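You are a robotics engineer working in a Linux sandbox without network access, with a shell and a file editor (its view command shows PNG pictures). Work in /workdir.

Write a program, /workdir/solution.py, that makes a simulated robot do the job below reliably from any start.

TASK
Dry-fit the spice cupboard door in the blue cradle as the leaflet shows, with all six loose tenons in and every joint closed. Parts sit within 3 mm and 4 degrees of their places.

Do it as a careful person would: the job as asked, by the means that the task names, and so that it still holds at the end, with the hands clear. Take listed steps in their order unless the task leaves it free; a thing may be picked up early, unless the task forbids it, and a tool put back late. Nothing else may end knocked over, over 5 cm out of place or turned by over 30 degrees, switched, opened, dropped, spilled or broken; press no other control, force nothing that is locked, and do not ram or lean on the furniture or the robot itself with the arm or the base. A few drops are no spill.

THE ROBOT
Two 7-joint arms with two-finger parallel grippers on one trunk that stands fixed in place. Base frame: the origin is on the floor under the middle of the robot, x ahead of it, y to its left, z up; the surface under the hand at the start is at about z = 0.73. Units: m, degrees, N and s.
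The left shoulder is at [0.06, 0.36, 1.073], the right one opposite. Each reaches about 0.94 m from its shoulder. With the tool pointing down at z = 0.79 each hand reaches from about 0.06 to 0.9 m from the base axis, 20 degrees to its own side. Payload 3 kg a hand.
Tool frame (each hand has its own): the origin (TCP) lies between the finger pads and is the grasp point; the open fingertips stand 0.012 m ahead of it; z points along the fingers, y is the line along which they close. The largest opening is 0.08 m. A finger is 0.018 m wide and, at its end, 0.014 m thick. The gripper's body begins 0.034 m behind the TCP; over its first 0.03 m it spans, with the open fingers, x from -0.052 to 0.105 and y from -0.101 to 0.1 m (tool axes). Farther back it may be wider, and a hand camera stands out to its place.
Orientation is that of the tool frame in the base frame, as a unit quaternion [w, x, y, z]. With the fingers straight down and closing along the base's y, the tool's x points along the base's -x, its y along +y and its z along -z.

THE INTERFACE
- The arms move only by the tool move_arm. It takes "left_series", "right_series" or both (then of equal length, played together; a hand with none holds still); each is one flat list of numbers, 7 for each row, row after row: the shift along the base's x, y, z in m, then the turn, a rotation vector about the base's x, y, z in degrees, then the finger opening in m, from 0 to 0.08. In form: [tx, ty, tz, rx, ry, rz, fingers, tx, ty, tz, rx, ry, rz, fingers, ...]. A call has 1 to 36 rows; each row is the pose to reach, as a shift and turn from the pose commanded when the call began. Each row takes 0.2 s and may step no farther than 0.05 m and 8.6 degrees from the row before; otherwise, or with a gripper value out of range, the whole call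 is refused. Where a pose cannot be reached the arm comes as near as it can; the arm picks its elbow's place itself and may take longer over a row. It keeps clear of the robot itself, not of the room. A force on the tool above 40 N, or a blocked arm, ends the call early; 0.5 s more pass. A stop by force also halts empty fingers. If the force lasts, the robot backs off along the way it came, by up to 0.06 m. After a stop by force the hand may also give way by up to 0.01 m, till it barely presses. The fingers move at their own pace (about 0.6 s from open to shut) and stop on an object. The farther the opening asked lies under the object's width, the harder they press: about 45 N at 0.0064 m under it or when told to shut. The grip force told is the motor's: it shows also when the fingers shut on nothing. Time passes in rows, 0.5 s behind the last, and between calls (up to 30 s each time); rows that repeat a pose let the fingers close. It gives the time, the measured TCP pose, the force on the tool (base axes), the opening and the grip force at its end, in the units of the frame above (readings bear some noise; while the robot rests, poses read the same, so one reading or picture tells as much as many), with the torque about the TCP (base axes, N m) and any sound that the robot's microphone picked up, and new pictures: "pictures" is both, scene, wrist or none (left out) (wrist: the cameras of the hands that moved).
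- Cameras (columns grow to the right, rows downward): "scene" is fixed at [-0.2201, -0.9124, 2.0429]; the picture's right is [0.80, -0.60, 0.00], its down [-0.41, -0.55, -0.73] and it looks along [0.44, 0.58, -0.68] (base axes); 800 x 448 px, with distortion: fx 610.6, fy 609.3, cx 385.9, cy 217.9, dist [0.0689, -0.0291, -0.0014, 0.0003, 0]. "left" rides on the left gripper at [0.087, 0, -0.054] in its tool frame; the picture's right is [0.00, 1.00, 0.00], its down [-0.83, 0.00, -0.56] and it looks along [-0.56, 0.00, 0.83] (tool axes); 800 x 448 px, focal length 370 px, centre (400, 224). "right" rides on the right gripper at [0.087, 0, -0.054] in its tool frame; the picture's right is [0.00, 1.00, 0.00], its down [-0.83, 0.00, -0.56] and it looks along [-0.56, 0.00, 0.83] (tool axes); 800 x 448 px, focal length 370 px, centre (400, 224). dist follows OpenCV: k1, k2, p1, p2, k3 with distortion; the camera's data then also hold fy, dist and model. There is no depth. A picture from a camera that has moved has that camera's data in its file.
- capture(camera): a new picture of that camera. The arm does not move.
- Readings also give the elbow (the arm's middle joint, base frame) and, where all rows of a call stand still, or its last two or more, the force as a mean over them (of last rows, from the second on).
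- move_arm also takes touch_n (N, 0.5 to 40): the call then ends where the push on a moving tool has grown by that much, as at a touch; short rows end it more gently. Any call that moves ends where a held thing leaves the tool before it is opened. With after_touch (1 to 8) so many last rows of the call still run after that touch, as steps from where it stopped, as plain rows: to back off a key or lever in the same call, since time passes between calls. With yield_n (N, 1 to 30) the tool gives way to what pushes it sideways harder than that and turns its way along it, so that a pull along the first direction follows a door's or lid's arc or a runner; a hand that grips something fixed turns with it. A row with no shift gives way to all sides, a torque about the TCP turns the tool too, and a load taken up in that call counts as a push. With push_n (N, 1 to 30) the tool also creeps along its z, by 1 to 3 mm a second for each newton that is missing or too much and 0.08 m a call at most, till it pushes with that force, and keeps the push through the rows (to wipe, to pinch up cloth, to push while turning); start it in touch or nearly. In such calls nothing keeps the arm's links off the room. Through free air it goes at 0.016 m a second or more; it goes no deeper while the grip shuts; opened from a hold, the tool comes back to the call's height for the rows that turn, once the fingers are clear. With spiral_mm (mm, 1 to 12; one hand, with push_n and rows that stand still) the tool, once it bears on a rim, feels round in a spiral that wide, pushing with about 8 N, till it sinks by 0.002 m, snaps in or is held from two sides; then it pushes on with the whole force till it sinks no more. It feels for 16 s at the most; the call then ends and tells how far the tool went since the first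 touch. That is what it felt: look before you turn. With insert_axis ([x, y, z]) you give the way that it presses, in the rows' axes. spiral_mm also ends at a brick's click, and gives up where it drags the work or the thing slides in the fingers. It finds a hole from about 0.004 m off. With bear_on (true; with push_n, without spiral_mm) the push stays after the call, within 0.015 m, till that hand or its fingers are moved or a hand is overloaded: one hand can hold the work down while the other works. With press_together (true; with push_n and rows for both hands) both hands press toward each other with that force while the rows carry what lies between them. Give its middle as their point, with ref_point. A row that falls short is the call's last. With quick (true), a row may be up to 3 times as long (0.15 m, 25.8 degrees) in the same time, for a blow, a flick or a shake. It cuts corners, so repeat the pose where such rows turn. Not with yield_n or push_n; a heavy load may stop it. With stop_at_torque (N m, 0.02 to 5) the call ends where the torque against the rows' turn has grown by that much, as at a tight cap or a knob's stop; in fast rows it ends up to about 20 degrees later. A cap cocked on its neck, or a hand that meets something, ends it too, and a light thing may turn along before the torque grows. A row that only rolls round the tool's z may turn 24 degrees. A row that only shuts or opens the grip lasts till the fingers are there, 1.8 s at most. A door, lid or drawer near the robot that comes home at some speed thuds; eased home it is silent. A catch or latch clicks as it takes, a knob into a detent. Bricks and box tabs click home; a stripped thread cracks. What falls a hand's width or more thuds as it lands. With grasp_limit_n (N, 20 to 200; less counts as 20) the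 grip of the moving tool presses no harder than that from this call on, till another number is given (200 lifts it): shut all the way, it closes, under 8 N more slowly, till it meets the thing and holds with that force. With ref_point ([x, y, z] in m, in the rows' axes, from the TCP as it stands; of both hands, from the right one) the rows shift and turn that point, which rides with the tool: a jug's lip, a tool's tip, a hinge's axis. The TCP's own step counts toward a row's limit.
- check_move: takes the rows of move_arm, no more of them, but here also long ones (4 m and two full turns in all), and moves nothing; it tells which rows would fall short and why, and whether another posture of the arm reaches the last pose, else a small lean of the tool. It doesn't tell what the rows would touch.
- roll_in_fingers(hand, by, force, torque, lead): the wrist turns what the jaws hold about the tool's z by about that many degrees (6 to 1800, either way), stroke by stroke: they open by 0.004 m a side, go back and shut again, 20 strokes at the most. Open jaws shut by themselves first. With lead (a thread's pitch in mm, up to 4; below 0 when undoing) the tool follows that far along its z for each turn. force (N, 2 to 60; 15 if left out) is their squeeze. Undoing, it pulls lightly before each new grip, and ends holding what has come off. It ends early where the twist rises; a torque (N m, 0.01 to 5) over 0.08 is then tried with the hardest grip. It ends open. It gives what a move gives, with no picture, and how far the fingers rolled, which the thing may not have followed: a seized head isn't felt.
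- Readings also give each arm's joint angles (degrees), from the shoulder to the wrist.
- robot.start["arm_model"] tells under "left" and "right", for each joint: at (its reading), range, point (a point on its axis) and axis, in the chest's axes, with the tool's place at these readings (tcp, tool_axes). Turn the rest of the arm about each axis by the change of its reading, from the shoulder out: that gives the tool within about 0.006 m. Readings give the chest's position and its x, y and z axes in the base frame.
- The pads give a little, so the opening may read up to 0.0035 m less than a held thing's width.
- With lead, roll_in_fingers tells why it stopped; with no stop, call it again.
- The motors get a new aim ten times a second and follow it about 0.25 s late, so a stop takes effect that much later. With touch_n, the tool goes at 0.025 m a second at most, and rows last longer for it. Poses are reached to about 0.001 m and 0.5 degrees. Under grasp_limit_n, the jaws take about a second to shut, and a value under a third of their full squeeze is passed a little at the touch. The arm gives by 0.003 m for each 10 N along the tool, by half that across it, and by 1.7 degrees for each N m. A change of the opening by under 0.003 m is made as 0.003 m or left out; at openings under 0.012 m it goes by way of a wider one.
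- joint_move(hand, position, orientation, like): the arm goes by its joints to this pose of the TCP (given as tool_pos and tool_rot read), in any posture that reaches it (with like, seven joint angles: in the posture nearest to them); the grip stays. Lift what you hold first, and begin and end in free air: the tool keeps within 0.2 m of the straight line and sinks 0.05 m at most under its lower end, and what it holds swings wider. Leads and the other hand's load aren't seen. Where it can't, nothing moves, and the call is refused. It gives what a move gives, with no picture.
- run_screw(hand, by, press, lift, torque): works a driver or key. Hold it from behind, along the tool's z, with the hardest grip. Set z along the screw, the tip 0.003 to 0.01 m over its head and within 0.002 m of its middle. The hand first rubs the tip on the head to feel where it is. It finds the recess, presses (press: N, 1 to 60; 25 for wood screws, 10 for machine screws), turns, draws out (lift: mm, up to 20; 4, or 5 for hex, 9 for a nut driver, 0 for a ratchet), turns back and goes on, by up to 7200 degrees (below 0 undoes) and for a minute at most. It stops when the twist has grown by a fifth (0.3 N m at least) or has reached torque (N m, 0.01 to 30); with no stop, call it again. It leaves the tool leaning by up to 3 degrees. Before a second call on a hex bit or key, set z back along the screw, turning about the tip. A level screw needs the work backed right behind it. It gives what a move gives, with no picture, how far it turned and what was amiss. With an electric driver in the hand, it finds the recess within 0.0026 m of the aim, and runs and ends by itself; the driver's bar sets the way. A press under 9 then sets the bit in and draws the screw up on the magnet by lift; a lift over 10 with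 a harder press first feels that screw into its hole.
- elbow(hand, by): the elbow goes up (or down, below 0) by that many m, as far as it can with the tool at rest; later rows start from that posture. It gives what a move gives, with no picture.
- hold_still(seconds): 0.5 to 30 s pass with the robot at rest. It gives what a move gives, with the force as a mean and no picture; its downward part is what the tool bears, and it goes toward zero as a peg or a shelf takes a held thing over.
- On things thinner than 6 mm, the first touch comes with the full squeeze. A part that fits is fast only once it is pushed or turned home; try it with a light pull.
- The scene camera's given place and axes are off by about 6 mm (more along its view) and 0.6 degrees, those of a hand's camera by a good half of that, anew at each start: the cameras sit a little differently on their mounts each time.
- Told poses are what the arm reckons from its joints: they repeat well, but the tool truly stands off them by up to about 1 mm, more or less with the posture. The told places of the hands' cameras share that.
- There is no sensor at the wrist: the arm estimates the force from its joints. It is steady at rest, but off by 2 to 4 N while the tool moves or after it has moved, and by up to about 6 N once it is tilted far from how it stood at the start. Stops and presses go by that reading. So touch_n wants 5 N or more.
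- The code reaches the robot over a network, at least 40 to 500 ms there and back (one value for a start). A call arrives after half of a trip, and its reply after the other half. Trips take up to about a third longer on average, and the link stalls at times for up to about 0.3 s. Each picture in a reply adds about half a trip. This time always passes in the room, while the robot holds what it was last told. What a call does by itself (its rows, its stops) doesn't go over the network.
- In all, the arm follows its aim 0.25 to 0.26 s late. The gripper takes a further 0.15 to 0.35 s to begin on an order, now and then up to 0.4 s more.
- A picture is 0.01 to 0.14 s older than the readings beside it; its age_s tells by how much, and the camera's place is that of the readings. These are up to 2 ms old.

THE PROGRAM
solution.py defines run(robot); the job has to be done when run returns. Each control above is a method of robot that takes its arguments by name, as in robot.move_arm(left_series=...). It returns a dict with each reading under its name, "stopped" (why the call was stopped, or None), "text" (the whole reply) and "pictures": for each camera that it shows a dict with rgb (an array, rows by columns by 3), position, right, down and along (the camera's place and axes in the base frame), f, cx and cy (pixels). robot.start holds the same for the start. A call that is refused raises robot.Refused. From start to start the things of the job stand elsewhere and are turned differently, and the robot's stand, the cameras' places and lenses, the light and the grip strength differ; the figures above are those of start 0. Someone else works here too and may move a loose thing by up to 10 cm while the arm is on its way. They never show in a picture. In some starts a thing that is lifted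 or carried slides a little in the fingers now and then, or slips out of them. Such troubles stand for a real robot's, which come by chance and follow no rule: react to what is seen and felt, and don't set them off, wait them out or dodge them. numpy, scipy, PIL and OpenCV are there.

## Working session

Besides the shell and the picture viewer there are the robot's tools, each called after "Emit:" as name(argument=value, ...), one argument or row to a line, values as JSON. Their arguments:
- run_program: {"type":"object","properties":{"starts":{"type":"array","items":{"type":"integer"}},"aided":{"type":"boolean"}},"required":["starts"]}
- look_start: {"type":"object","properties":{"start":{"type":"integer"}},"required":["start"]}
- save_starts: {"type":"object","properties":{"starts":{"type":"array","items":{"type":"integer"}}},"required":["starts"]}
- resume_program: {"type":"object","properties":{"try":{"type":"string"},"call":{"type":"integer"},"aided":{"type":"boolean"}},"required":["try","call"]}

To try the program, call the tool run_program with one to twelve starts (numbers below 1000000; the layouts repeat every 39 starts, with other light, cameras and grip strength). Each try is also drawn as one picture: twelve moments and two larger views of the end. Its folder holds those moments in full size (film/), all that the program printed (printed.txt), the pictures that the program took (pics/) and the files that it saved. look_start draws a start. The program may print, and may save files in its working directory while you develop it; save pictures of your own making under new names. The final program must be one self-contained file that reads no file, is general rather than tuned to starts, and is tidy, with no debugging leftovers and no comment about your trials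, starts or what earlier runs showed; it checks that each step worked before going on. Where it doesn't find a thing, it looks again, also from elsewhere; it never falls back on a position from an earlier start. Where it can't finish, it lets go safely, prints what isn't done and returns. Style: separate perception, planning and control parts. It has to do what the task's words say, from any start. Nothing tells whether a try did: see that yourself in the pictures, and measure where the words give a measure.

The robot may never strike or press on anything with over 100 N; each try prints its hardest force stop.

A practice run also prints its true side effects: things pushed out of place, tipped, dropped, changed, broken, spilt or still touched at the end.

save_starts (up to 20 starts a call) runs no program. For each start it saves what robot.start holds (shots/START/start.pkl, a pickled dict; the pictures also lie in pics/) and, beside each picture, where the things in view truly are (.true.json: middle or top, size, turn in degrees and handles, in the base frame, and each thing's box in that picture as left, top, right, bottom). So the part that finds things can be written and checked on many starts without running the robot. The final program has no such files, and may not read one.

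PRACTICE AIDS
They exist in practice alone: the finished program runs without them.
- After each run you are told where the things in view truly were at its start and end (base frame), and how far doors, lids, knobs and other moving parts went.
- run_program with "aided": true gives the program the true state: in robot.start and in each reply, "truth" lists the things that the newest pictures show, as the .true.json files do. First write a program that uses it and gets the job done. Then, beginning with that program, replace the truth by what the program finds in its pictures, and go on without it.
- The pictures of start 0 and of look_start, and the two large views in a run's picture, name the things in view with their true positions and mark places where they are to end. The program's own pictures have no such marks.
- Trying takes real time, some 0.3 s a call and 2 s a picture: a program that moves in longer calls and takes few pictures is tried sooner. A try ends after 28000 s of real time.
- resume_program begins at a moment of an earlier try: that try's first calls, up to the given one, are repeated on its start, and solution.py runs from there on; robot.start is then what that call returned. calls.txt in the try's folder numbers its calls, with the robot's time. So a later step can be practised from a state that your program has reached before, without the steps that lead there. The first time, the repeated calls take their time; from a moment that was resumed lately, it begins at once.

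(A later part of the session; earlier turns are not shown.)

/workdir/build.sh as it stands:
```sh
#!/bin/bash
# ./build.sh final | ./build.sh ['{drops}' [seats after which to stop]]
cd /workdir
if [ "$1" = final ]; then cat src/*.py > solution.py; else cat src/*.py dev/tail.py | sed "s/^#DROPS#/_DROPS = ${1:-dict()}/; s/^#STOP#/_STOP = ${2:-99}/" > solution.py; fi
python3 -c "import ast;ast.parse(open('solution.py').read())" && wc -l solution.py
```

```bash
cd /workdir; cat src/e_plan.py | head -420
```

```text
# =============================================================================
# Planning
# =============================================================================

HANDS = {"left": 1, "right": -1}
OTHER = {"left": "right", "right": "left"}
HOVER = 0.025
FULLY_OPEN = 0.08
DRAG_DEPTH, RUN_UP = 3.5 * MM, 6 * MM
"""How far under a part's top the fingertips are aimed to drag it, and how far behind it they begin to push."""
CAMERA_MOUNT, CAMERA_SLANT = np.array([0.087, 0, -0.054]), 34
DOWN = np.diag([-1.0, 1.0, -1.0])


def tool_pose(position, yaw=0.0, pitch=0.0, roll=0.0):
    """A tool pose; with all angles zero the fingers point down and close along y."""
    return Pose(position, turn(Z, yaw) @ turn(Y, pitch) @ turn(X, roll) @ DOWN)


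def looking_at(target, distance, azimuth, slant, gaze=CAMERA_SLANT):
    """The tool pose from which the hand camera sees a target, toward `azimuth` and `slant` off the vertical.

    The camera's own axis is `gaze` off the vertical.
    """
    tool = tool_pose((0, 0, 0), azimuth, CAMERA_SLANT - gaze)
    eye = target - distance * (turn(Z, azimuth) @ turn(Y, -slant) @ -Z)
    return tool.shifted(eye - tool(CAMERA_MOUNT))


def parking_pose(hand):
    """Where a hand waits while the other works, in the base frame."""
    return tool_pose((0.34, 0.5 * HANDS[hand], 1.12), -45 * HANDS[hand])


class Reach:
    """A simple model of how far one arm can stretch and twist, in the base frame."""

    def __init__(self, start, hand):
        model = start["arm_model"][hand]
        points, tcp = np.array(model["point"]), np.array(model["tcp"])
        self.hand, self.side = hand, HANDS[hand]
        self.shoulder = points[0] + start["chest position"]
        self.upper_arm = np.linalg.norm(points[3] - points[0])
        self.forearm = np.linalg.norm(points[4] - points[3])
        self.hand_length = abs((tcp - points[4]) @ model["axis"][6])
        self.wrist_offset = np.linalg.norm(np.cross(tcp - points[4], model["axis"][6]))
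        self.twist_middle, self.twist_span = np.mean(model["range"][6]), np.ptp(model["range"][6]) / 2

    def strain(self, positions, axes):
        """A cost for each of several tool poses; infinite for those out of reach."""
        x, z = axes[..., 0], axes[..., 2]
        hub = positions - self.hand_length * z - self.shoulder
        forearm = hub
        for _ in range(2):
            outward = unit(forearm - (forearm * z).sum(-1, keepdims=True) * z)
            wrist = hub - self.wrist_offset * outward
            span, ahead = np.linalg.norm(wrist, axis=-1, keepdims=True), unit(wrist)
            along = (self.upper_arm ** 2 - self.forearm ** 2 + span ** 2) / (2 * span)
            rise = np.sqrt(np.maximum(self.upper_arm ** 2 - along ** 2, 0))
            forearm = wrist - along * ahead - rise * unit(Z - ahead[..., 2:] * ahead)
        spare = self.upper_arm + self.forearm - span[..., 0]
        twist = self.side * np.arctan2((np.cross(outward, x) * z).sum(-1), -(outward * x).sum(-1)) / DEG
        twist_spare = self.twist_span - np.abs((twist - self.twist_middle + 180) % 360 - 180)
        other = parking_pose(OTHER[self.hand]).t
        possible = ((spare > 0.014) & (span[..., 0] > 0.24) & (twist_spare > 15)
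                    & ((unit(forearm) * z).sum(-1) < np.cos(27 * DEG))
                    & (np.linalg.norm((hub + self.shoulder - other)[..., :2], axis=-1) > 0.28))
        return np.where(possible, np.maximum(0.05 - spare, 0) * 60 + np.maximum(60 - twist_spare, 0) / 30, np.inf)

    def angles(self, pose):
        """A tool pose's yaw, wound as the last joint has it, and its swing from the vertical about x and y."""
        swing = unit(np.cross(pose.R[:, 2], Z)) * (180 - pose.lean)
        yaw = Pose(R=rotation(-swing * DEG) @ pose.R @ DOWN).yaw
        dx, dy, _ = pose.t - self.hand_length * pose.R[:, 2] - self.shoulder
        middle = np.arctan2(dy, dx) / DEG + self.side * self.twist_middle
        return np.array([(yaw - middle + 180) % 360 - 180 + middle, *swing[:2]])

    def line(self, start, end, fractions):
        """Tool poses at these fractions of the way from one pose to another."""
        a, b = np.r_[self.angles(start), start.t], np.r_[self.angles(end), end.t]
        return [Pose(position, rotation((x * DEG, y * DEG, 0)) @ turn(Z, yaw) @ DOWN)
                for yaw, x, y, *position in a + np.outer(fractions, b - a)]


WRIST = Shape().solid((-145, 62), (-120, 120), (-290, -158))
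"""The arm behind the hand, which reaches back to the robot however the hand is turned."""


def hands_at(poses, closed, opened):
    """The hand and the wrist at each of some tool poses in the kit frame."""
    boxes, groups = hand_shape(closed, opened).boxes, []
    for pose in poses:
        along = pose.R[:, 2]
        sideways = unit(np.cross(along, X + 0.01 * Z))
        groups += [(pose, boxes), (Pose(pose.t, np.array([np.cross(sideways, along), sideways, along]).T), WRIST.boxes)]
    return Boxes(*groups)


SCREWDRIVERS = Shape().solid((165, 240), (-380, -160), (-10, 225))
ROAMING = 0.1
"""How far someone may have moved a part that stands free."""


def obstacles(scene, parts, roaming=0.0):
    widening = np.array([[-1, -1, 0], [1, 1, 0]]) * roaming
    return Boxes(*[(Pose(), shape.boxes) for shape in (SHAPES["table"], SHAPES["kit"], SCREWDRIVERS)],
                 (scene.leaflet.pose, scene.leaflet.shape.boxes),
                 *[(part.pose, bounds(part.kind) + widening * (part.play is STANDING)) for part in parts])


class Grasp:
    """A way to hold a part: `pose` is the tool's in the part's frame, and `top` the face that it comes from.

    With an `approach` of its own the hand comes in askew, to keep off something beside the
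    part, which then turns square as the fingers shut; `span` is the room that it takes between them.
    """

    def __init__(self, kind, pose, top, cost, approach=None):
        closing = np.abs(pose.R[:, 1]) > 0.5
        self.kind, self.pose, self.top, self.cost, self.approach = kind, pose, top, cost, approach or pose
        self.width = SIZES[kind][closing][0]
        across, square, deep = np.abs(self.approach.R[closing][0])
        self.span = (self.width + 2 * abs(self.approach.t[closing][0]) + 0.02 * across + 0.024 * deep) / square
        self.release = self.width + 0.012
        self.openings = np.minimum(self.span + (0.022, 0.014, 0.008), FULLY_OPEN)
        self.play = spread(np.where(closing, 0.4, np.where(top, 0.5, 0.8)), np.where(closing, 1, 0.3))

    def hand(self, part_pose, opening):
        return hands_at([part_pose @ self.pose], self.width, opening)

    @property
    def fits(self):
        """Whether only the pads touch the part."""
        hands = Boxes((self.pose, hand_shape(self.width, self.width).boxes),
                      (self.approach, hand_shape(self.span, self.span).boxes))
        return self.span < FULLY_OPEN - 0.006 and hands.clearance(bulk(self.kind, Pose())) > 0

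    def above(self, part_pose, height):
        """The tool's pose on its way in, which leads down along the faces to be gripped."""
        closing = part_pose.R @ self.pose.R[:, 1]
        return (part_pose @ self.approach).shifted(unit(Z - closing[2] * closing) * height)

    def opening_at(self, part_pose, around):
        """The widest opening with which the hand has room to come to a part, or None."""
        def has_room(opening):
            return all(hands_at([self.above(part_pose, height)], self.width, opening).clearance(around) > 0
                       for height in (0, 0.02, 0.045))

        return first(filter(has_room, self.openings)) if has_room(self.openings[-1]) else None

    def turned(self, half_turn):
        return Grasp(self.kind, half_turn @ self.pose, half_turn(self.top), self.cost)

    def held(self, before):
        """The part's pose in the tool frame once the fingers, in shutting, have centred and squared it."""
        if self.approach is not self.pose:
            return self.pose.inv
        off = before @ self.pose
        return Pose(off.t * (1, 0, 1), rotation(rotvec_of(off.R) * Y)) @ self.pose.inv


def pinch(kind, top, closing, tilt, shift, depth):
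    """The tool's pose, in a part's frame, with the fingertips reaching so deep under its `top` face."""
    along = turn(closing, tilt) @ -top
    fingertip = (12 * np.cos(tilt * DEG) + 9 * abs(np.sin(tilt * DEG))) * MM
    axes = np.array([np.cross(closing, along), closing, along]).T
    return Pose(shift + top * (SIZES[kind] / 2 + fingertip - depth), axes)


def top_grasps(kind):
    """The ways to hold a part near its top end: by its faces and, for a rail, also by its edges."""
    offsets = (0, -25, 25) if kind == "panel" else (0, -20, 20, -40, 40) if "stile" in kind else (0,)
    leans = (0, -4, 4) if kind == "panel" else (0, -10, 10) if "stile" in kind else (0,)
    closings = (Y, -Y, -X, X) if kind in RAILS else (Y, -Y)
    for closing, tilt, offset, lean in itertools.product(closings, range(-30, 31, 10), offsets, leans):
        pose = pinch(kind, Z, closing, tilt, X * offset * MM, GRIP_DEPTHS[kind])
        edge = Pose(SIZES[kind] / 2 * (0, -np.sign(lean), -1))
        cost = (tilt / 15) ** 2 + abs(offset) / 15 + 6 * abs(closing[0]) + abs(lean) / 2
        yield Grasp(kind, pose, Z, cost, edge @ Pose(R=turn(X, lean)) @ edge.inv @ pose if lean else None)


def low_grasps(part):
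    """The ways to hold a part by a side that is up as it lies."""
    size, up, faces = SIZES[part.kind], part.pose.R[2], (*np.eye(3), *-np.eye(3))
    for top, closing in itertools.permutations(faces, 2):
        along = np.cross(closing, top)
        height, width, length = np.abs([top, closing, along]) @ size
        if top @ up > 0.55 and top @ closing == 0 and width < 0.06:
            for tilt, offset, share in itertools.product(range(-40, 41, 10), (0, -1, 1, -2, 2), (1, 0.88, 0.7, 0.5)):
                depth = share * min(height - 1.2 * MM, GRIP_DEPTHS[part.kind])
                if depth > 4.5 * MM:
                    pose = pinch(part.kind, top, closing, tilt, along * offset * min(length, 0.2) / 8, depth)
                    yield Grasp(part.kind, pose, top, (tilt / 20) ** 2 + abs(offset) / 2 + 8 * (1 - share))


def askew_grasps(part):
    """The low grasps with the hand turned about the vertical and rolled."""
    for grasp, yaw, roll in itertools.product(low_grasps(part), range(-40, 41, 10), (0, -18, 18)):
        if yaw or roll:
            approach = Pose(grasp.pose.t, turn(part.pose.R[2], yaw) @ grasp.pose.R @ turn(X, roll))
            yield Grasp(part.kind, grasp.pose, grasp.top, grasp.cost + (abs(yaw) + abs(roll)) / 5, approach)


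GRASPS = {kind: [grasp for grasp in top_grasps(kind) if grasp.fits] for kind in SIZES}


def side_by_side(held, taken):
    """Whether one hand can come to a part that the other holds, and that other hand then leave it."""
    def hand(grasp, opening, back):
        return Boxes((grasp.pose @ Pose(-Z * back), hand_shape(grasp.width, opening).boxes))

    return held.pose.R[:, 2] @ taken.pose.R[:, 2] < 0.5 and all(
        hand(held, held.release, leaving).clearance(hand(taken, taken.openings[1], coming)) > MM
        for leaving, coming in ((0, 0), (0, 0.02), (0.02, 0), (0, 0.05), (0.05, 0)))


def touching(spot, attitude):
    """The tool pose in which the lowest part of the shut fingertips rests on a spot."""
    corner = np.clip(-attitude[2, 0] / 0.1, -1, 1)
    return Pose(spot - attitude @ (9 * corner, 0, 12) * MM, attitude)


def contact(part, pose, direction):
    """The tool pose in which the shut fingertips, coming along a direction toward a pose, touch a part; or None."""
    tips, body = Shape().solid((-9, 9), (-14, 14), (-8, 12)).boxes, bulk(part.kind, part.pose)
    pose = pose.shifted(-direction * 0.2)
    for _ in range(12):
        distance = Boxes((pose, tips)).clearance(body)
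        if distance < 0.2 * MM:
            return pose
        pose = pose.shifted(direction * distance)
    return None


def pushing_poses(part, heading):
    """Tool poses in which the shut fingertips stand just behind a part, to push it along a heading."""
    heights, azimuth = part.pose(corners(part.kind))[:, 2], np.arctan2(heading[1], heading[0]) / DEG
    for yaw, pitch, roll, height in itertools.product(range(0, 360, 90), range(-45, 46, 15), (0, -15, 15),
                                                      np.linspace(heights.min() + 2 * MM, heights.max() - 5 * MM, 4)):
        spot = np.r_[part.pose.t[:2], height]
        pose = contact(part, touching(spot, tool_pose(spot, azimuth + yaw, pitch, roll).R), heading)
        pose = pose and pose.shifted(-heading * RUN_UP)
        if pose and hands_at([pose, pose.shifted(Z * 0.015)], 0, 0).clearance(bulk(part.kind, part.pose)) > 0:
            yield pose


def dragging_poses(part, dice):
    """Tool poses in which the shut fingertips bear on a part from above."""
    for place, angles in dice.uniform(-1, 1, (1500, 2, 3)):
        spot = part.pose(place * np.minimum(SIZES[part.kind], 0.2) / 4)
        pose = contact(part, touching(spot, tool_pose(spot, *angles * (180, 45, 10)).R), -Z)
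        if pose:
            yield pose.shifted(-Z * DRAG_DEPTH)


def sliding_moves(part, dice):
    """The ways to slide a part: the effort, the shift, and the tool poses to start from, the squarest first.

    It can be pushed along and across its length, and dragged, less surely, in any direction.
    """
    def ranked(poses):
        return tuple(sorted(poses, key=lambda pose: (180 - pose.lean) / 10 + 100 * pose.t[2]
                            + 10 * np.hypot(*(pose(Z * 0.012) - part.pose.t)[:2]) / SIZES[part.kind].max()))

    x, y, _ = max(part.pose.R.T * SIZES[part.kind][:, None] * (1, 1, 0), key=np.linalg.norm)
    skew = (np.arctan2(y, x) / DEG + 45) % 90 - 45
    headings = [turn(Z, azimuth + skew * (abs(skew) > 12)) @ X for azimuth in range(0, 360, 30)]
    drags = ranked(dragging_poses(part, dice))
    ways = [(1, heading, ranked(pushing_poses(part, heading))) for heading in headings[::3]]
    ways += [(2.5, heading, drags) for heading in headings]
    return [(effort + 3 * length, heading * length, starts)
            for effort, heading, starts in ways for length in (0.025, 0.045, 0.07, 0.11, 0.16)]


def stages(pose, shift):
    return [pose.shifted(shift * share) for share in np.linspace(0.125, 1, 8)]


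def can_slide(kind, pose, shift, around):
    """Whether nothing stands in the way of a part that is slid along, and it keeps away from the board's edge."""
    slim = bounds(kind) - np.sign(bounds(kind)) * 2 * MM
    return (inset(pose.t + shift) >= min(inset(pose.t), 0.02)
            and Boxes(*[(stage, slim) for stage in stages(pose, shift)]).clearance(around) > 0)


def settled(kind, pose, around):
    """Where a part that has been slid to a pose comes to rest: flat on the board, if there is room for that."""
    up = max((*pose.R.T, *-pose.R.T), key=lambda axis: axis[2])
    level = rotation(unit(np.cross(up, Z)) * np.arccos(min(up[2], 1))) @ pose.R
    flat = Pose((*pose.t[:2], np.abs(level[2]) @ SIZES[kind] / 2), level)
    return flat if flat.t[2] < pose.t[2] and bulk(kind, flat.shifted(Z * MM)).clearance(around) > 0 else pose


def search_pattern(count):
    """Level offsets that start at none and spread outward evenly."""
    return [turn(Z, 137.5 * rank + 40 * count) @ X * 0.6 * MM * np.sqrt(rank) for rank in range(count)]


class Seat:
    """Where a part belongs.

    `depth` is how far above its place it meets its guides, `force` how hard it may be pressed,
    and `probe` how far past their rim it is aimed to feel whether it goes in. A part that can't
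    stand by itself may wait in the `stopover` for the other hand.
    """

    def __init__(self, name, kind, pose, depth=0.0, guides=(), force=8.0, probe=0.0065):
        self.name, self.kind, self.pose = name, kind, pose
        self.depth, self.guides, self.force, self.probe = depth, guides, force, probe
        self.part, self.jammed, self.stopover = None, False, None

    def takes(self, part):
        """Whether a part stands in this seat's guides, though maybe not home."""
        rise = part.pose.t[2] - self.pose.t[2]
        return (part.kind == self.kind and rise < min(self.depth - 0.004, 0.02)
                and mismatch(part.pose, self.pose.shifted(Z * rise), self.kind, SYMMETRIES[self.kind]) < 0.004)

    def guiding_parts(self):
        """The parts that this one goes into, and those that they stand in."""
        return [part for guide in self.guides for part in (guide.part, *guide.guiding_parts())]

    def aim(self):
        """The seat's pose, shifted and turned to suit its guides as they stand."""
        if not self.guides:
            return self.pose
        meant, actual = [], []
        for guide in self.guides:
            nearest = np.clip(guide.pose.inv(self.pose.t + Z), *bounds(guide.kind)[0])
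            meant.append(guide.pose(nearest))
            actual.append(guide.part.pose(nearest))
        meant, shifts = np.array(meant), np.array(actual) - meant
        slope = np.polyfit(meant[:, 1], shifts[:, 0], 1)[0] if len(meant) > 1 else 0
        return Pose(self.pose.t + shifts.mean(0) * (1, 1, 0), turn(Z, -slope / DEG) @ self.pose.R)


def leaflet_steps():
    """The seats of the door, step by step as the leaflet has them; the panel farther from its rack goes first."""
    sides = ("left", "middle", "right")
    bottom = Seat("bottom stile", "bottom stile", standing("bottom stile", 0, 0, 12), 0.024)
    lower = [Seat(f"lower {side} tenon", "tenon", standing("tenon", 0, y, 36), 0.021, [bottom], 32)
             for side, y in zip(sides, JOINTS)]
    rails = [Seat(f"{side} rail", kind, standing(kind, 0, y, 57, yaw), 0.019, [bottom], 20)
             for side, y, kind, yaw in zip(sides, JOINTS, ("end rail", "twin rail", "end rail"), (-90, 90, 90))]
    panels = [Seat(f"{side} panel", "panel", standing("panel", 0, y / 2, 49), 0.133, pair)
              for side, y, pair in zip(sides[::2], JOINTS[::2], (rails[:2], rails[1:]))]
    panels[0].stopover = Seat("the other opening", "panel", panels[1].pose, panels[1].depth, rails[1:])
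    upper = [Seat(f"upper {side} tenon", "tenon", standing("tenon", 0, y, 161), 0.021, [rail], 32)
             for side, y, rail in zip(sides, JOINTS, rails)]
    top = Seat("top stile", "top stile", standing("top stile", 0, 0, 182), 0.019, upper, 28, 0.011)
    return [[bottom], lower, rails, panels[:1], panels[1:], upper, [top]]


class Transfer:
    """One hand takes a part to a seat; `flip` turns a symmetric part end for end on the way.

    With an `onward` transfer, the seat is the place in the air at which the other hand takes over.
    """

    def __init__(self, part, seat, hand, grasp, flip, opening, cost=0.0, onward=None):
        self.part, self.seat, self.hand, self.grasp = part, seat, hand, grasp
        self.flip, self.opening, self.cost, self.onward = flip, opening, cost, onward


class Slide:
    """One hand pushes or drags a part: the tool goes from `start`, in the part's frame, along a `shift`."""

    def __init__(self, part, hand, start, shift):
        self.part, self.hand, self.start, self.shift = part, hand, start, shift


def has_fallen(part):
    """Whether a part lies about, or is a tenon that stands out of its rack."""
    return part.play is LYING or part.kind == "tenon" and part.play is STANDING


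def cheapest(choices):
    return sorted((choice for choice in choices if choice[0] < np.inf), key=lambda choice: choice[0])


class Planner:
    """Chooses transfers and ways that are in reach and touch nothing; the more `setbacks`, the more varied."""

    def __init__(self, scene, reaches, calibrations):
        self.scene, self.reaches, self.calibrations = scene, reaches, calibrations
        self.setbacks, self.dice = 0, np.random.default_rng(0)

    def strain(self, hand, poses, rise=0.0):
        """The arm's strain at kit poses, or as far above them, whichever is worse."""
        kit = self.calibrations[hand].kit
        positions = kit(np.reshape([pose.t for pose in poses], (-1, 3)))
        axes = kit.R @ np.reshape([pose.R for pose in poses], (-1, 3, 3))
        strains = np.maximum(*[self.reaches[hand].strain(positions + Z * lift, axes) for lift in (0, rise)])
        return strains + self.dice.random(len(poses)) * self.setbacks

    def around(self, *without, roaming=0.0):
        """The obstacles, but for these parts."""
        parts = [part for part in self.scene.parts + self.scene.ghosts if part not in without and not part.holder]
        return obstacles(self.scene, parts, roaming)

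    def takings(self, pose, hand, grasps):
        """The cost of taking a part at a pose with each of these grasps."""
        return dict(zip(grasps, self.strain(hand, [pose @ grasp.approach for grasp in grasps], 0.06)))

    def deliveries(self, seat, hand, grasps):
        """The cost, grasp and flip of each way in which a hand reaches a seat from above."""
        pairs = [(grasp, flip) for grasp in grasps for flip in SYMMETRIES[seat.kind]
                 if seat.pose.R[2] @ flip(grasp.top) > 0.5]
        strains = self.strain(hand, [seat.pose @ flip @ grasp.pose for grasp, flip in pairs], seat.depth + HOVER)
        return [(strain + grasp.cost, grasp, flip) for strain, (grasp, flip) in zip(strains, pairs)]

    def direct(self, part, seat, without=(), grasps=None):
        """The cheapest single transfer of a part to a seat, or None."""
        grasps, around, choices = grasps or GRASPS[part.kind], self.around(part, *without), []
        if core(part.kind, seat.pose).clearance(around) < 0:
            return None
        for hand in HANDS:
            costs = self.takings(part.pose, hand, grasps)
            choices += [(cost + costs[grasp], hand, grasp, flip)
```

```bash
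cd /workdir; cat src/e_plan.py | tail -n +421; cat dev/sum.sh
```

```text
                        for cost, grasp, flip in self.deliveries(seat, hand, grasps)]
        for cost, hand, grasp, flip in cheapest(choices):
            opening = grasp.opening_at(part.pose, around)
            if opening and grasp.hand(seat.pose @ flip, grasp.release).clearance(around) > 0:
                return Transfer(part, seat, hand, grasp, flip, opening, cost)
        return None

    # ---- places to put things aside ----

    def free_spots(self, part, near, loose, top=Z):
        """Places on the board where a part can rest out of the way with that face up, nearest first."""
        around, attitude = self.around(part), np.roll(np.eye(3), 2 - np.argmax(np.abs(top)), axis=0)
        attitude = attitude if top.sum() > 0 else turn(X, 180) @ attitude
        half = np.abs(attitude) @ SIZES[part.kind] / 2
        margin = np.array([20, 20, -1] if top[2] else [26, 26, -1]) * MM
        work = np.array([other.pose.t[:2] for other in loose if other is not part]
                        + [(0, joint * MM) for joint in JOINTS])
        spots = np.array(list(itertools.product(range(-220, 101, 20), range(-420, 421, 30), [0]))) * MM
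        for spot in spots[np.argsort(np.linalg.norm((spots - near)[:, :2], axis=1))]:
            if part.kind == "tenon" or np.linalg.norm(work - spot[:2], axis=1).min() > 0.1:
                for yaw in (90, -90, 0, 180)[::1 if part.kind == "end rail" or not top[2] else 2]:
                    place = upright(*spot + Z * half, yaw)
                    if Boxes((place, np.array([[-half - margin, half + margin]]))).clearance(around) > 0:
                        yield Seat("a free spot", part.kind, place @ Pose(R=attitude))

    def resting_places(self, part, grasp, loose):
        """Where a part that is held with a grasp can be set down: in an empty rack, or else on the board."""
        others = [other for other in self.scene.parts if other is not part]
        for kind, pose in RACK_PLACES:
            if kind == part.kind and has_room(Body(kind, pose), others):
                yield Seat("its rack", kind, pose, RACK_DEPTHS[kind])
        if part.kind != "panel":
            yield from itertools.islice(self.free_spots(part, part.place.t, loose, grasp.top), 150)

    def setting_down(self, transfer, loose):
        """A transfer that gets rid of the part which is held in another, or None."""
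        part, hand, grasp, around = transfer.part, transfer.hand, transfer.grasp, self.around()
        return first(Transfer(part, seat, hand, grasp, flip, transfer.opening)
                     for seat in self.resting_places(part, grasp, loose)
                     for _, _, flip in cheapest(self.deliveries(seat, hand, [grasp]))
                     if grasp.hand(seat.pose @ flip, grasp.release).clearance(around) > 0)

    def detour(self, part, spots, helps, grasps=None):
        """A transfer of a part to one of the spots after which `helps()` is true, or None."""
        home = part.pose
        for spot in spots:
            part.pose = spot.pose
            helpful = helps()
            part.pose = home
            transfer = helpful and self.direct(part, spot, grasps=grasps)
            if transfer:
                return transfer
        return None

    # ---- what to do next ----

    def next_move(self, seats, loose):
        """The next Transfer or Slide for these empty seats: one that fills a seat, or makes that possible.

        Parts that have fallen come first, then the rail that is most in the way, then the first seat.
        """
        pairs = [(part, seat) for seat in seats for part in loose if part.kind == seat.kind]
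        if seats[0].kind in RAILS and pairs:
            nearest = min((part for part, _ in pairs), key=lambda part: np.abs(part.pose.t[:2] / (1, 2.5)).max())
            foremost = [(part, seat) for part, seat in pairs if part is nearest]
        else:
            foremost = [(part, seat) for part, seat in pairs if seat is seats[0]]
        fallen = [(part, seat) for part, seat in pairs if has_fallen(part)]
        for pairs in (fallen, foremost, pairs):
            transfers = list(filter(None, (self.direct(*pair) for pair in pairs)))
            if transfers:
                return min(transfers, key=lambda transfer: transfer.cost)
            for part, seat in pairs:
                transfer = self.clear_way(part, seat, loose) or self.bring_nearer(part, seat, loose)
                if transfer:
                    return transfer
            for part in filter(has_fallen, dict.fromkeys(part for part, _ in pairs)):
                move = self.rescue(part, seats, loose) or self.make_room(part, seats, loose)
                if move:
                    return move
        return None

    def clear_way(self, part, seat, loose):
        """A transfer that takes away a rail which stands in the hand's way, or None."""
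        rails = [rail for rail in loose if rail.kind in RAILS and rail is not part]
        for count in (1, 2, 3):
            for rail, *rest in itertools.combinations(rails, count):
                if self.direct(part, seat, (rail, *rest)):
                    spots = itertools.islice(self.free_spots(rail, rail.pose.t + (-0.15, 0.15, 0), loose), 150)
                    transfer = self.detour(rail, spots, lambda: self.direct(part, seat, rest))
                    if transfer:
                        return transfer
        return None

    def bring_nearer(self, part, seat, loose):
        """A transfer that stands a part where it can be taken anew for its seat, or None."""
        def easy():
            onward = self.direct(part, seat)
            return onward and onward.cost < 5 + 2 * self.setbacks

        if part.pose.lean > 60:
            return None
        if part.kind == "panel":
            spots = filter(None, [seat.stopover])
        else:
            spots = self.free_spots(part, np.array([-0.19, (part.pose.t[1] + seat.pose.t[1]) / 2, 0]), loose)
        return self.detour(part, itertools.islice(spots, 150), easy)

    # ---- parts that have fallen over ----

    def rescue(self, part, seats, loose):
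        """The most direct move that brings a fallen part nearer to its seat, or None."""
        return (self.righting(part, seats, loose) or self.lay_open(part, seats, loose, low_grasps(part))
                or self.lay_open(part, seats, loose, askew_grasps(part)) or self.sliding(part))

    def make_room(self, part, seats, loose):
        """A transfer of the top stile to the front notch of its rack, if that frees a fallen part; or None."""
        pose = standing("top stile", STILE_NOTCHES["bottom stile"], 0, RACK_FLOOR)
        stile = first(other for other in loose if other.kind == "top stile" and other is not part)
        if stile and bulk(stile.kind, pose.shifted(Z * MM)).clearance(self.around()) > 0:
            notch = Seat("the front notch", stile.kind, pose, RACK_DEPTHS[stile.kind])
            return self.detour(stile, [notch], lambda: self.rescue(part, seats, loose))
        return None

    def lifts(self, part, grasps):
        """The cost, hand, grasp and opening of each way to lift a part with one of these grasps."""
        grasps, around = list(grasps), self.around(part)
        costs = {hand: self.takings(part.pose, hand, grasps) for hand in HANDS}
        openings = {grasp: grasp.opening_at(part.pose, around) for grasp in grasps
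                    if min(costs[hand][grasp] for hand in HANDS) < np.inf}
        return cheapest((costs[hand][grasp] + grasp.cost + (grasp.openings[0] - opening) / 0.005, hand, grasp, opening)
                        for grasp, opening in openings.items() if opening and grasp.fits for hand in HANDS)

    def righting(self, part, seats, loose):
        """A transfer in which one hand lifts a part as it lies and the other takes it over by its top, or None."""
        around, lifts, takes = self.around(part), self.lifts(part, low_grasps(part)), {hand: [] for hand in HANDS}
        grasps = [grasp for grasp in GRASPS[part.kind] if grasp.approach is grasp.pose]
        goals = [seat for seat in seats if seat.kind == part.kind]
        asides = list(itertools.islice(self.resting_places(part, grasps[0], loose), 6))
        for hand, seat in itertools.product(HANDS, goals + asides if lifts else []):
            for cost, grasp, flip in cheapest(self.deliveries(seat, hand, grasps))[:8]:
                if grasp.hand(seat.pose @ flip, grasp.release).clearance(around) > 0:
                    takes[hand] += [(cost + 6 * (seat in asides), seat, grasp.turned(half_turn), flip @ half_turn)
                                    for half_turn in SYMMETRIES[part.kind]]
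        choices = cheapest((lift[0] + take[0], lift[1:], take[1:])
                           for lift in lifts[:150] for take in takes[OTHER[lift[1]]])
        tried = set()
        for cost, (giver, held, opening), (seat, taken, flip) in choices:
            pair = (giver, held, taken.pose.t.round(4).tobytes(), taken.pose.R.round(3).tobytes())
            if pair not in tried and len(tried) < 3000:
                tried.add(pair)
                meeting = side_by_side(held, taken) and self.meeting(part.kind, giver, held, taken)
                if meeting:
                    onward = Transfer(part, seat, OTHER[giver], taken, flip, taken.openings[1])
                    midair = Seat("the other hand", part.kind, meeting)
                    return Transfer(part, midair, giver, held, Pose(), opening, cost, onward)
        return None

    def meeting(self, kind, giver, held, taken):
        """A pose for a part, low over the board, at which both hands can hold it with these grasps; or None."""
        a, b = held.pose.R[:, 2], taken.pose.R[:, 2]
        across = unit(b - a) * HANDS[giver]
        ahead = unit(np.cross(a + b + 0.01 * held.pose.R[:, 0], across))
        attitude = np.array([ahead, across, np.cross(ahead, across)])
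        middle = self.calibrations[giver].kit.inv((0.5, 0, 0))[1]
        choices = list(itertools.product((-0.15, -0.21, -0.27), (0.17, 0.24, 0.33), (0, -20, 20, 90, -90, 180)))
        poses = [Pose((x, middle, z), turn(Y, swing) @ attitude) for x, z, swing in choices]
        costs = np.array(choices)[:, :2] @ (-15, 10)
        for hand, grasp in ((giver, held), (OTHER[giver], taken)):
            tools = [pose @ grasp.pose for pose in poses]
            costs += self.strain(hand, tools) + [(180 - tool.lean) / 8 + 6 * max(-tool.R[0, 2], 0) for tool in tools]
            costs[[tool.lean < 80 for tool in tools]] = np.inf
        around = self.around(roaming=0.03)
        return first(pose for _, pose in cheapest(zip(costs, poses))
                     if all(boxes.clearance(around) > 0.02
                            for boxes in (held.hand(pose, FULLY_OPEN), taken.hand(pose, FULLY_OPEN), bulk(kind, pose))))

    def lay_open(self, part, seats, loose, grasps):
        """A transfer, with one of these grasps, that lays a part where there is room to take it anew; or None."""
        def easy():
            return (first(self.direct(part, seat) for seat in seats if seat.kind == part.kind)
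                    or self.righting(part, seats, loose))

        grasps = list(dict.fromkeys(grasp for _, _, grasp, _ in self.lifts(part, grasps)))
        for top in dict.fromkeys(tuple(grasp.top) for grasp in grasps):
            chosen = [grasp for grasp in grasps if tuple(grasp.top) == top][:60]
            spots = (spot for spot in itertools.islice(self.free_spots(part, part.pose.t, loose, np.array(top)), 300)
                     if self.direct(part, spot, grasps=chosen))
            transfer = self.detour(part, itertools.islice(spots, 0, 36, 3), easy, chosen)
            if transfer:
                return transfer
        return None

    def sliding(self, part):
        """The first Slide of the easiest series of them after which a part can be lifted, or None."""
        around, kinds = self.around(part), (list(low_grasps(part)), list(askew_grasps(part)))
        grasps = [grasp for some in kinds for grasp in self.dice.permutation(some)[:80] if grasp.fits]
        moves = [(effort + 0.3 * self.setbacks * self.dice.random(), shift, starts)
                 for effort, shift, starts in sliding_moves(part, self.dice)]

        @functools.cache
        def usable(pose, starts):
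            starts = [start.shifted(pose.t - part.pose.t) for start in starts]
            roomy = (start for start in starts if hands_at([start], 0, 0).clearance(around) > 0)
            return list(itertools.islice(((hand, start) for start in roomy for hand in HANDS
                                          if self.strain(hand, [start], 0.06)[0] < np.inf), 40))

        def slide_from(pose, shift, starts):
            return first(Slide(part, hand, pose.inv @ start, shift) for hand, start in usable(pose, starts)
                         if self.strain(hand, [start.shifted(shift)])[0] < np.inf
                         and hands_at([start.shifted(Z * 0.03), *stages(start, shift)], 0, 0).clearance(around) > 0)

        def is_liftable(pose):
            return any(strain < np.inf and grasp.opening_at(pose, around)
                       for hand in HANDS for grasp, strain in self.takings(pose, hand, grasps).items())

        queue, reached = [(effort, part.pose, None, *move) for effort, *move in moves], set()
        while queue and len(reached) < 120:
            queue.sort(key=lambda option: -option[0])
            cost, pose, opener, shift, starts = queue.pop()
            cell = tuple(np.rint((pose.t + shift)[:2] / 0.02))
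            free = cell not in reached and can_slide(part.kind, pose, shift, around)
            slide = free and slide_from(pose, shift, starts)
            if slide:
                pose, opener = settled(part.kind, pose.shifted(shift), around), opener or slide
                if is_liftable(pose):
                    return opener
                reached.add(cell)
                queue += [(cost + effort, pose, opener, *move) for effort, *move in moves]
        return None

    # ---- poses for pressing and looking, and the ways between ----

    def pressing(self, spot):
        """The hand and the tool's attitude with which to press on a spot in the open."""
        attitudes = [tool_pose(spot, yaw, pitch) for yaw in range(0, 360, 45) for pitch in (0, -10, 10, -20, 20)]
        costs = {(hand, i): strain + (180 - pose.lean) / 5 for hand in HANDS
                 for i, (pose, strain) in enumerate(zip(attitudes, self.strain(hand, attitudes, 0.05)))}
        hand, i = min(costs, key=costs.get)
        return hand, attitudes[i].R

    def watching(self, hand, spot, worker):
        """A pose from which a hand sees the door's face at a spot, well away from the `worker` tool there."""
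        choices = list(itertools.product((0.36, 0.40, 0.44, 0.48), (35, 45, 55, 65)))
        poses = [looking_at(spot, distance, -HANDS[hand] * azimuth, 64, 60) for distance, azimuth in choices]
        working = hands_at([worker.shifted(Z * drop) for drop in (0, -0.08, -0.16)], 0, 0.04)
        room = np.array([hands_at([pose], 0, FULLY_OPEN).clearance(working) for pose in poses])
        ahead = self.calibrations[hand].kit([pose.t for pose in poses])[:, 0]
        costs = self.strain(hand, poses) + np.array(choices) @ (12, 0.05)
        return poses[np.argmin(costs + 200 * np.maximum(0.045 - room, 0) + 200 * np.maximum(0.33 - ahead, 0))]

    def viewpoints(self, hand, spot):
        """Poses from which a hand sees a spot from all around, each as near as is safe, in the order of their yaw."""
        around, kit, poses = self.around(roaming=0.03), self.calibrations[hand].kit, []
        for azimuth in range(0, 360, 45):
            trials = [looking_at(spot, distance, azimuth, slant)
                      for distance in (0.29, 0.35, 0.41) for slant in (25, 12)]
            poses.append(first(pose for pose, strain in zip(trials, self.strain(hand, trials)) if strain < np.inf
                               and hands_at([pose], 0, FULLY_OPEN).clearance(around) > 0.03))
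        return sorted(filter(None, poses), key=lambda pose: self.reaches[hand].angles(kit @ pose)[0])

    def way(self, hand, start, goal, opening, load=None):
        """Waypoints from one kit pose to another: up, across as low as is clear, and down."""
        around, kit = self.around(roaming=ROAMING), self.calibrations[hand].kit
        height = goal.t[2]
        while True:
            ends = [pose.shifted(Z * max(height - pose.t[2], 0)) for pose in (start, goal)]
            line = self.reaches[hand].line(kit @ ends[0], kit @ ends[1], np.linspace(0, 1, 25))
            poses = [kit.inv @ pose for pose in line]
            swept = [hands_at(poses, 0, opening)]
            if load:
                slid = load.pose.shifted(Z * GRIP_DEPTHS[load.kind] / 3)
                swept.append(Boxes(*[(pose @ slid, bounds(load.kind)) for pose in poses]))
            if min(boxes.clearance(around) for boxes in swept) > 0.018 or height > 0.42:
                return [*ends, goal]
            height += 0.015
#!/bin/bash
# notes of a batch, short
for d in /workdir/runs/$1_*; do echo "$(basename $d): $(grep -E 'MISHAP|NOTE (impasse|drag|hand over|hanging|dropped|planning)|Traceback' $d/log.txt | sed -E 's/the (left|right) arm was stopped: stopped in row [0-9]+ \((left|right) hand\)://; s/; the commanded.*//; s/ at \[.*//; s/(MISHAP|NOTE) +//' | tr -s ' ' | tr '\n' '|' | cut -c1-500) top tries $(awk '/=== top stile/{f=1} f&&/push 8.0/{n++} END{print n}' $d/log.txt)"; done
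```

```bash
cd /workdir; ./build.sh final; awk 'length>120' solution.py | wc -l; python3 -m pyflakes solution.py 2>&1 | head; cp solution.py dev/solution_030.py
```

```text
2589 solution.py
0
python3.13: No module named pyflakes
```

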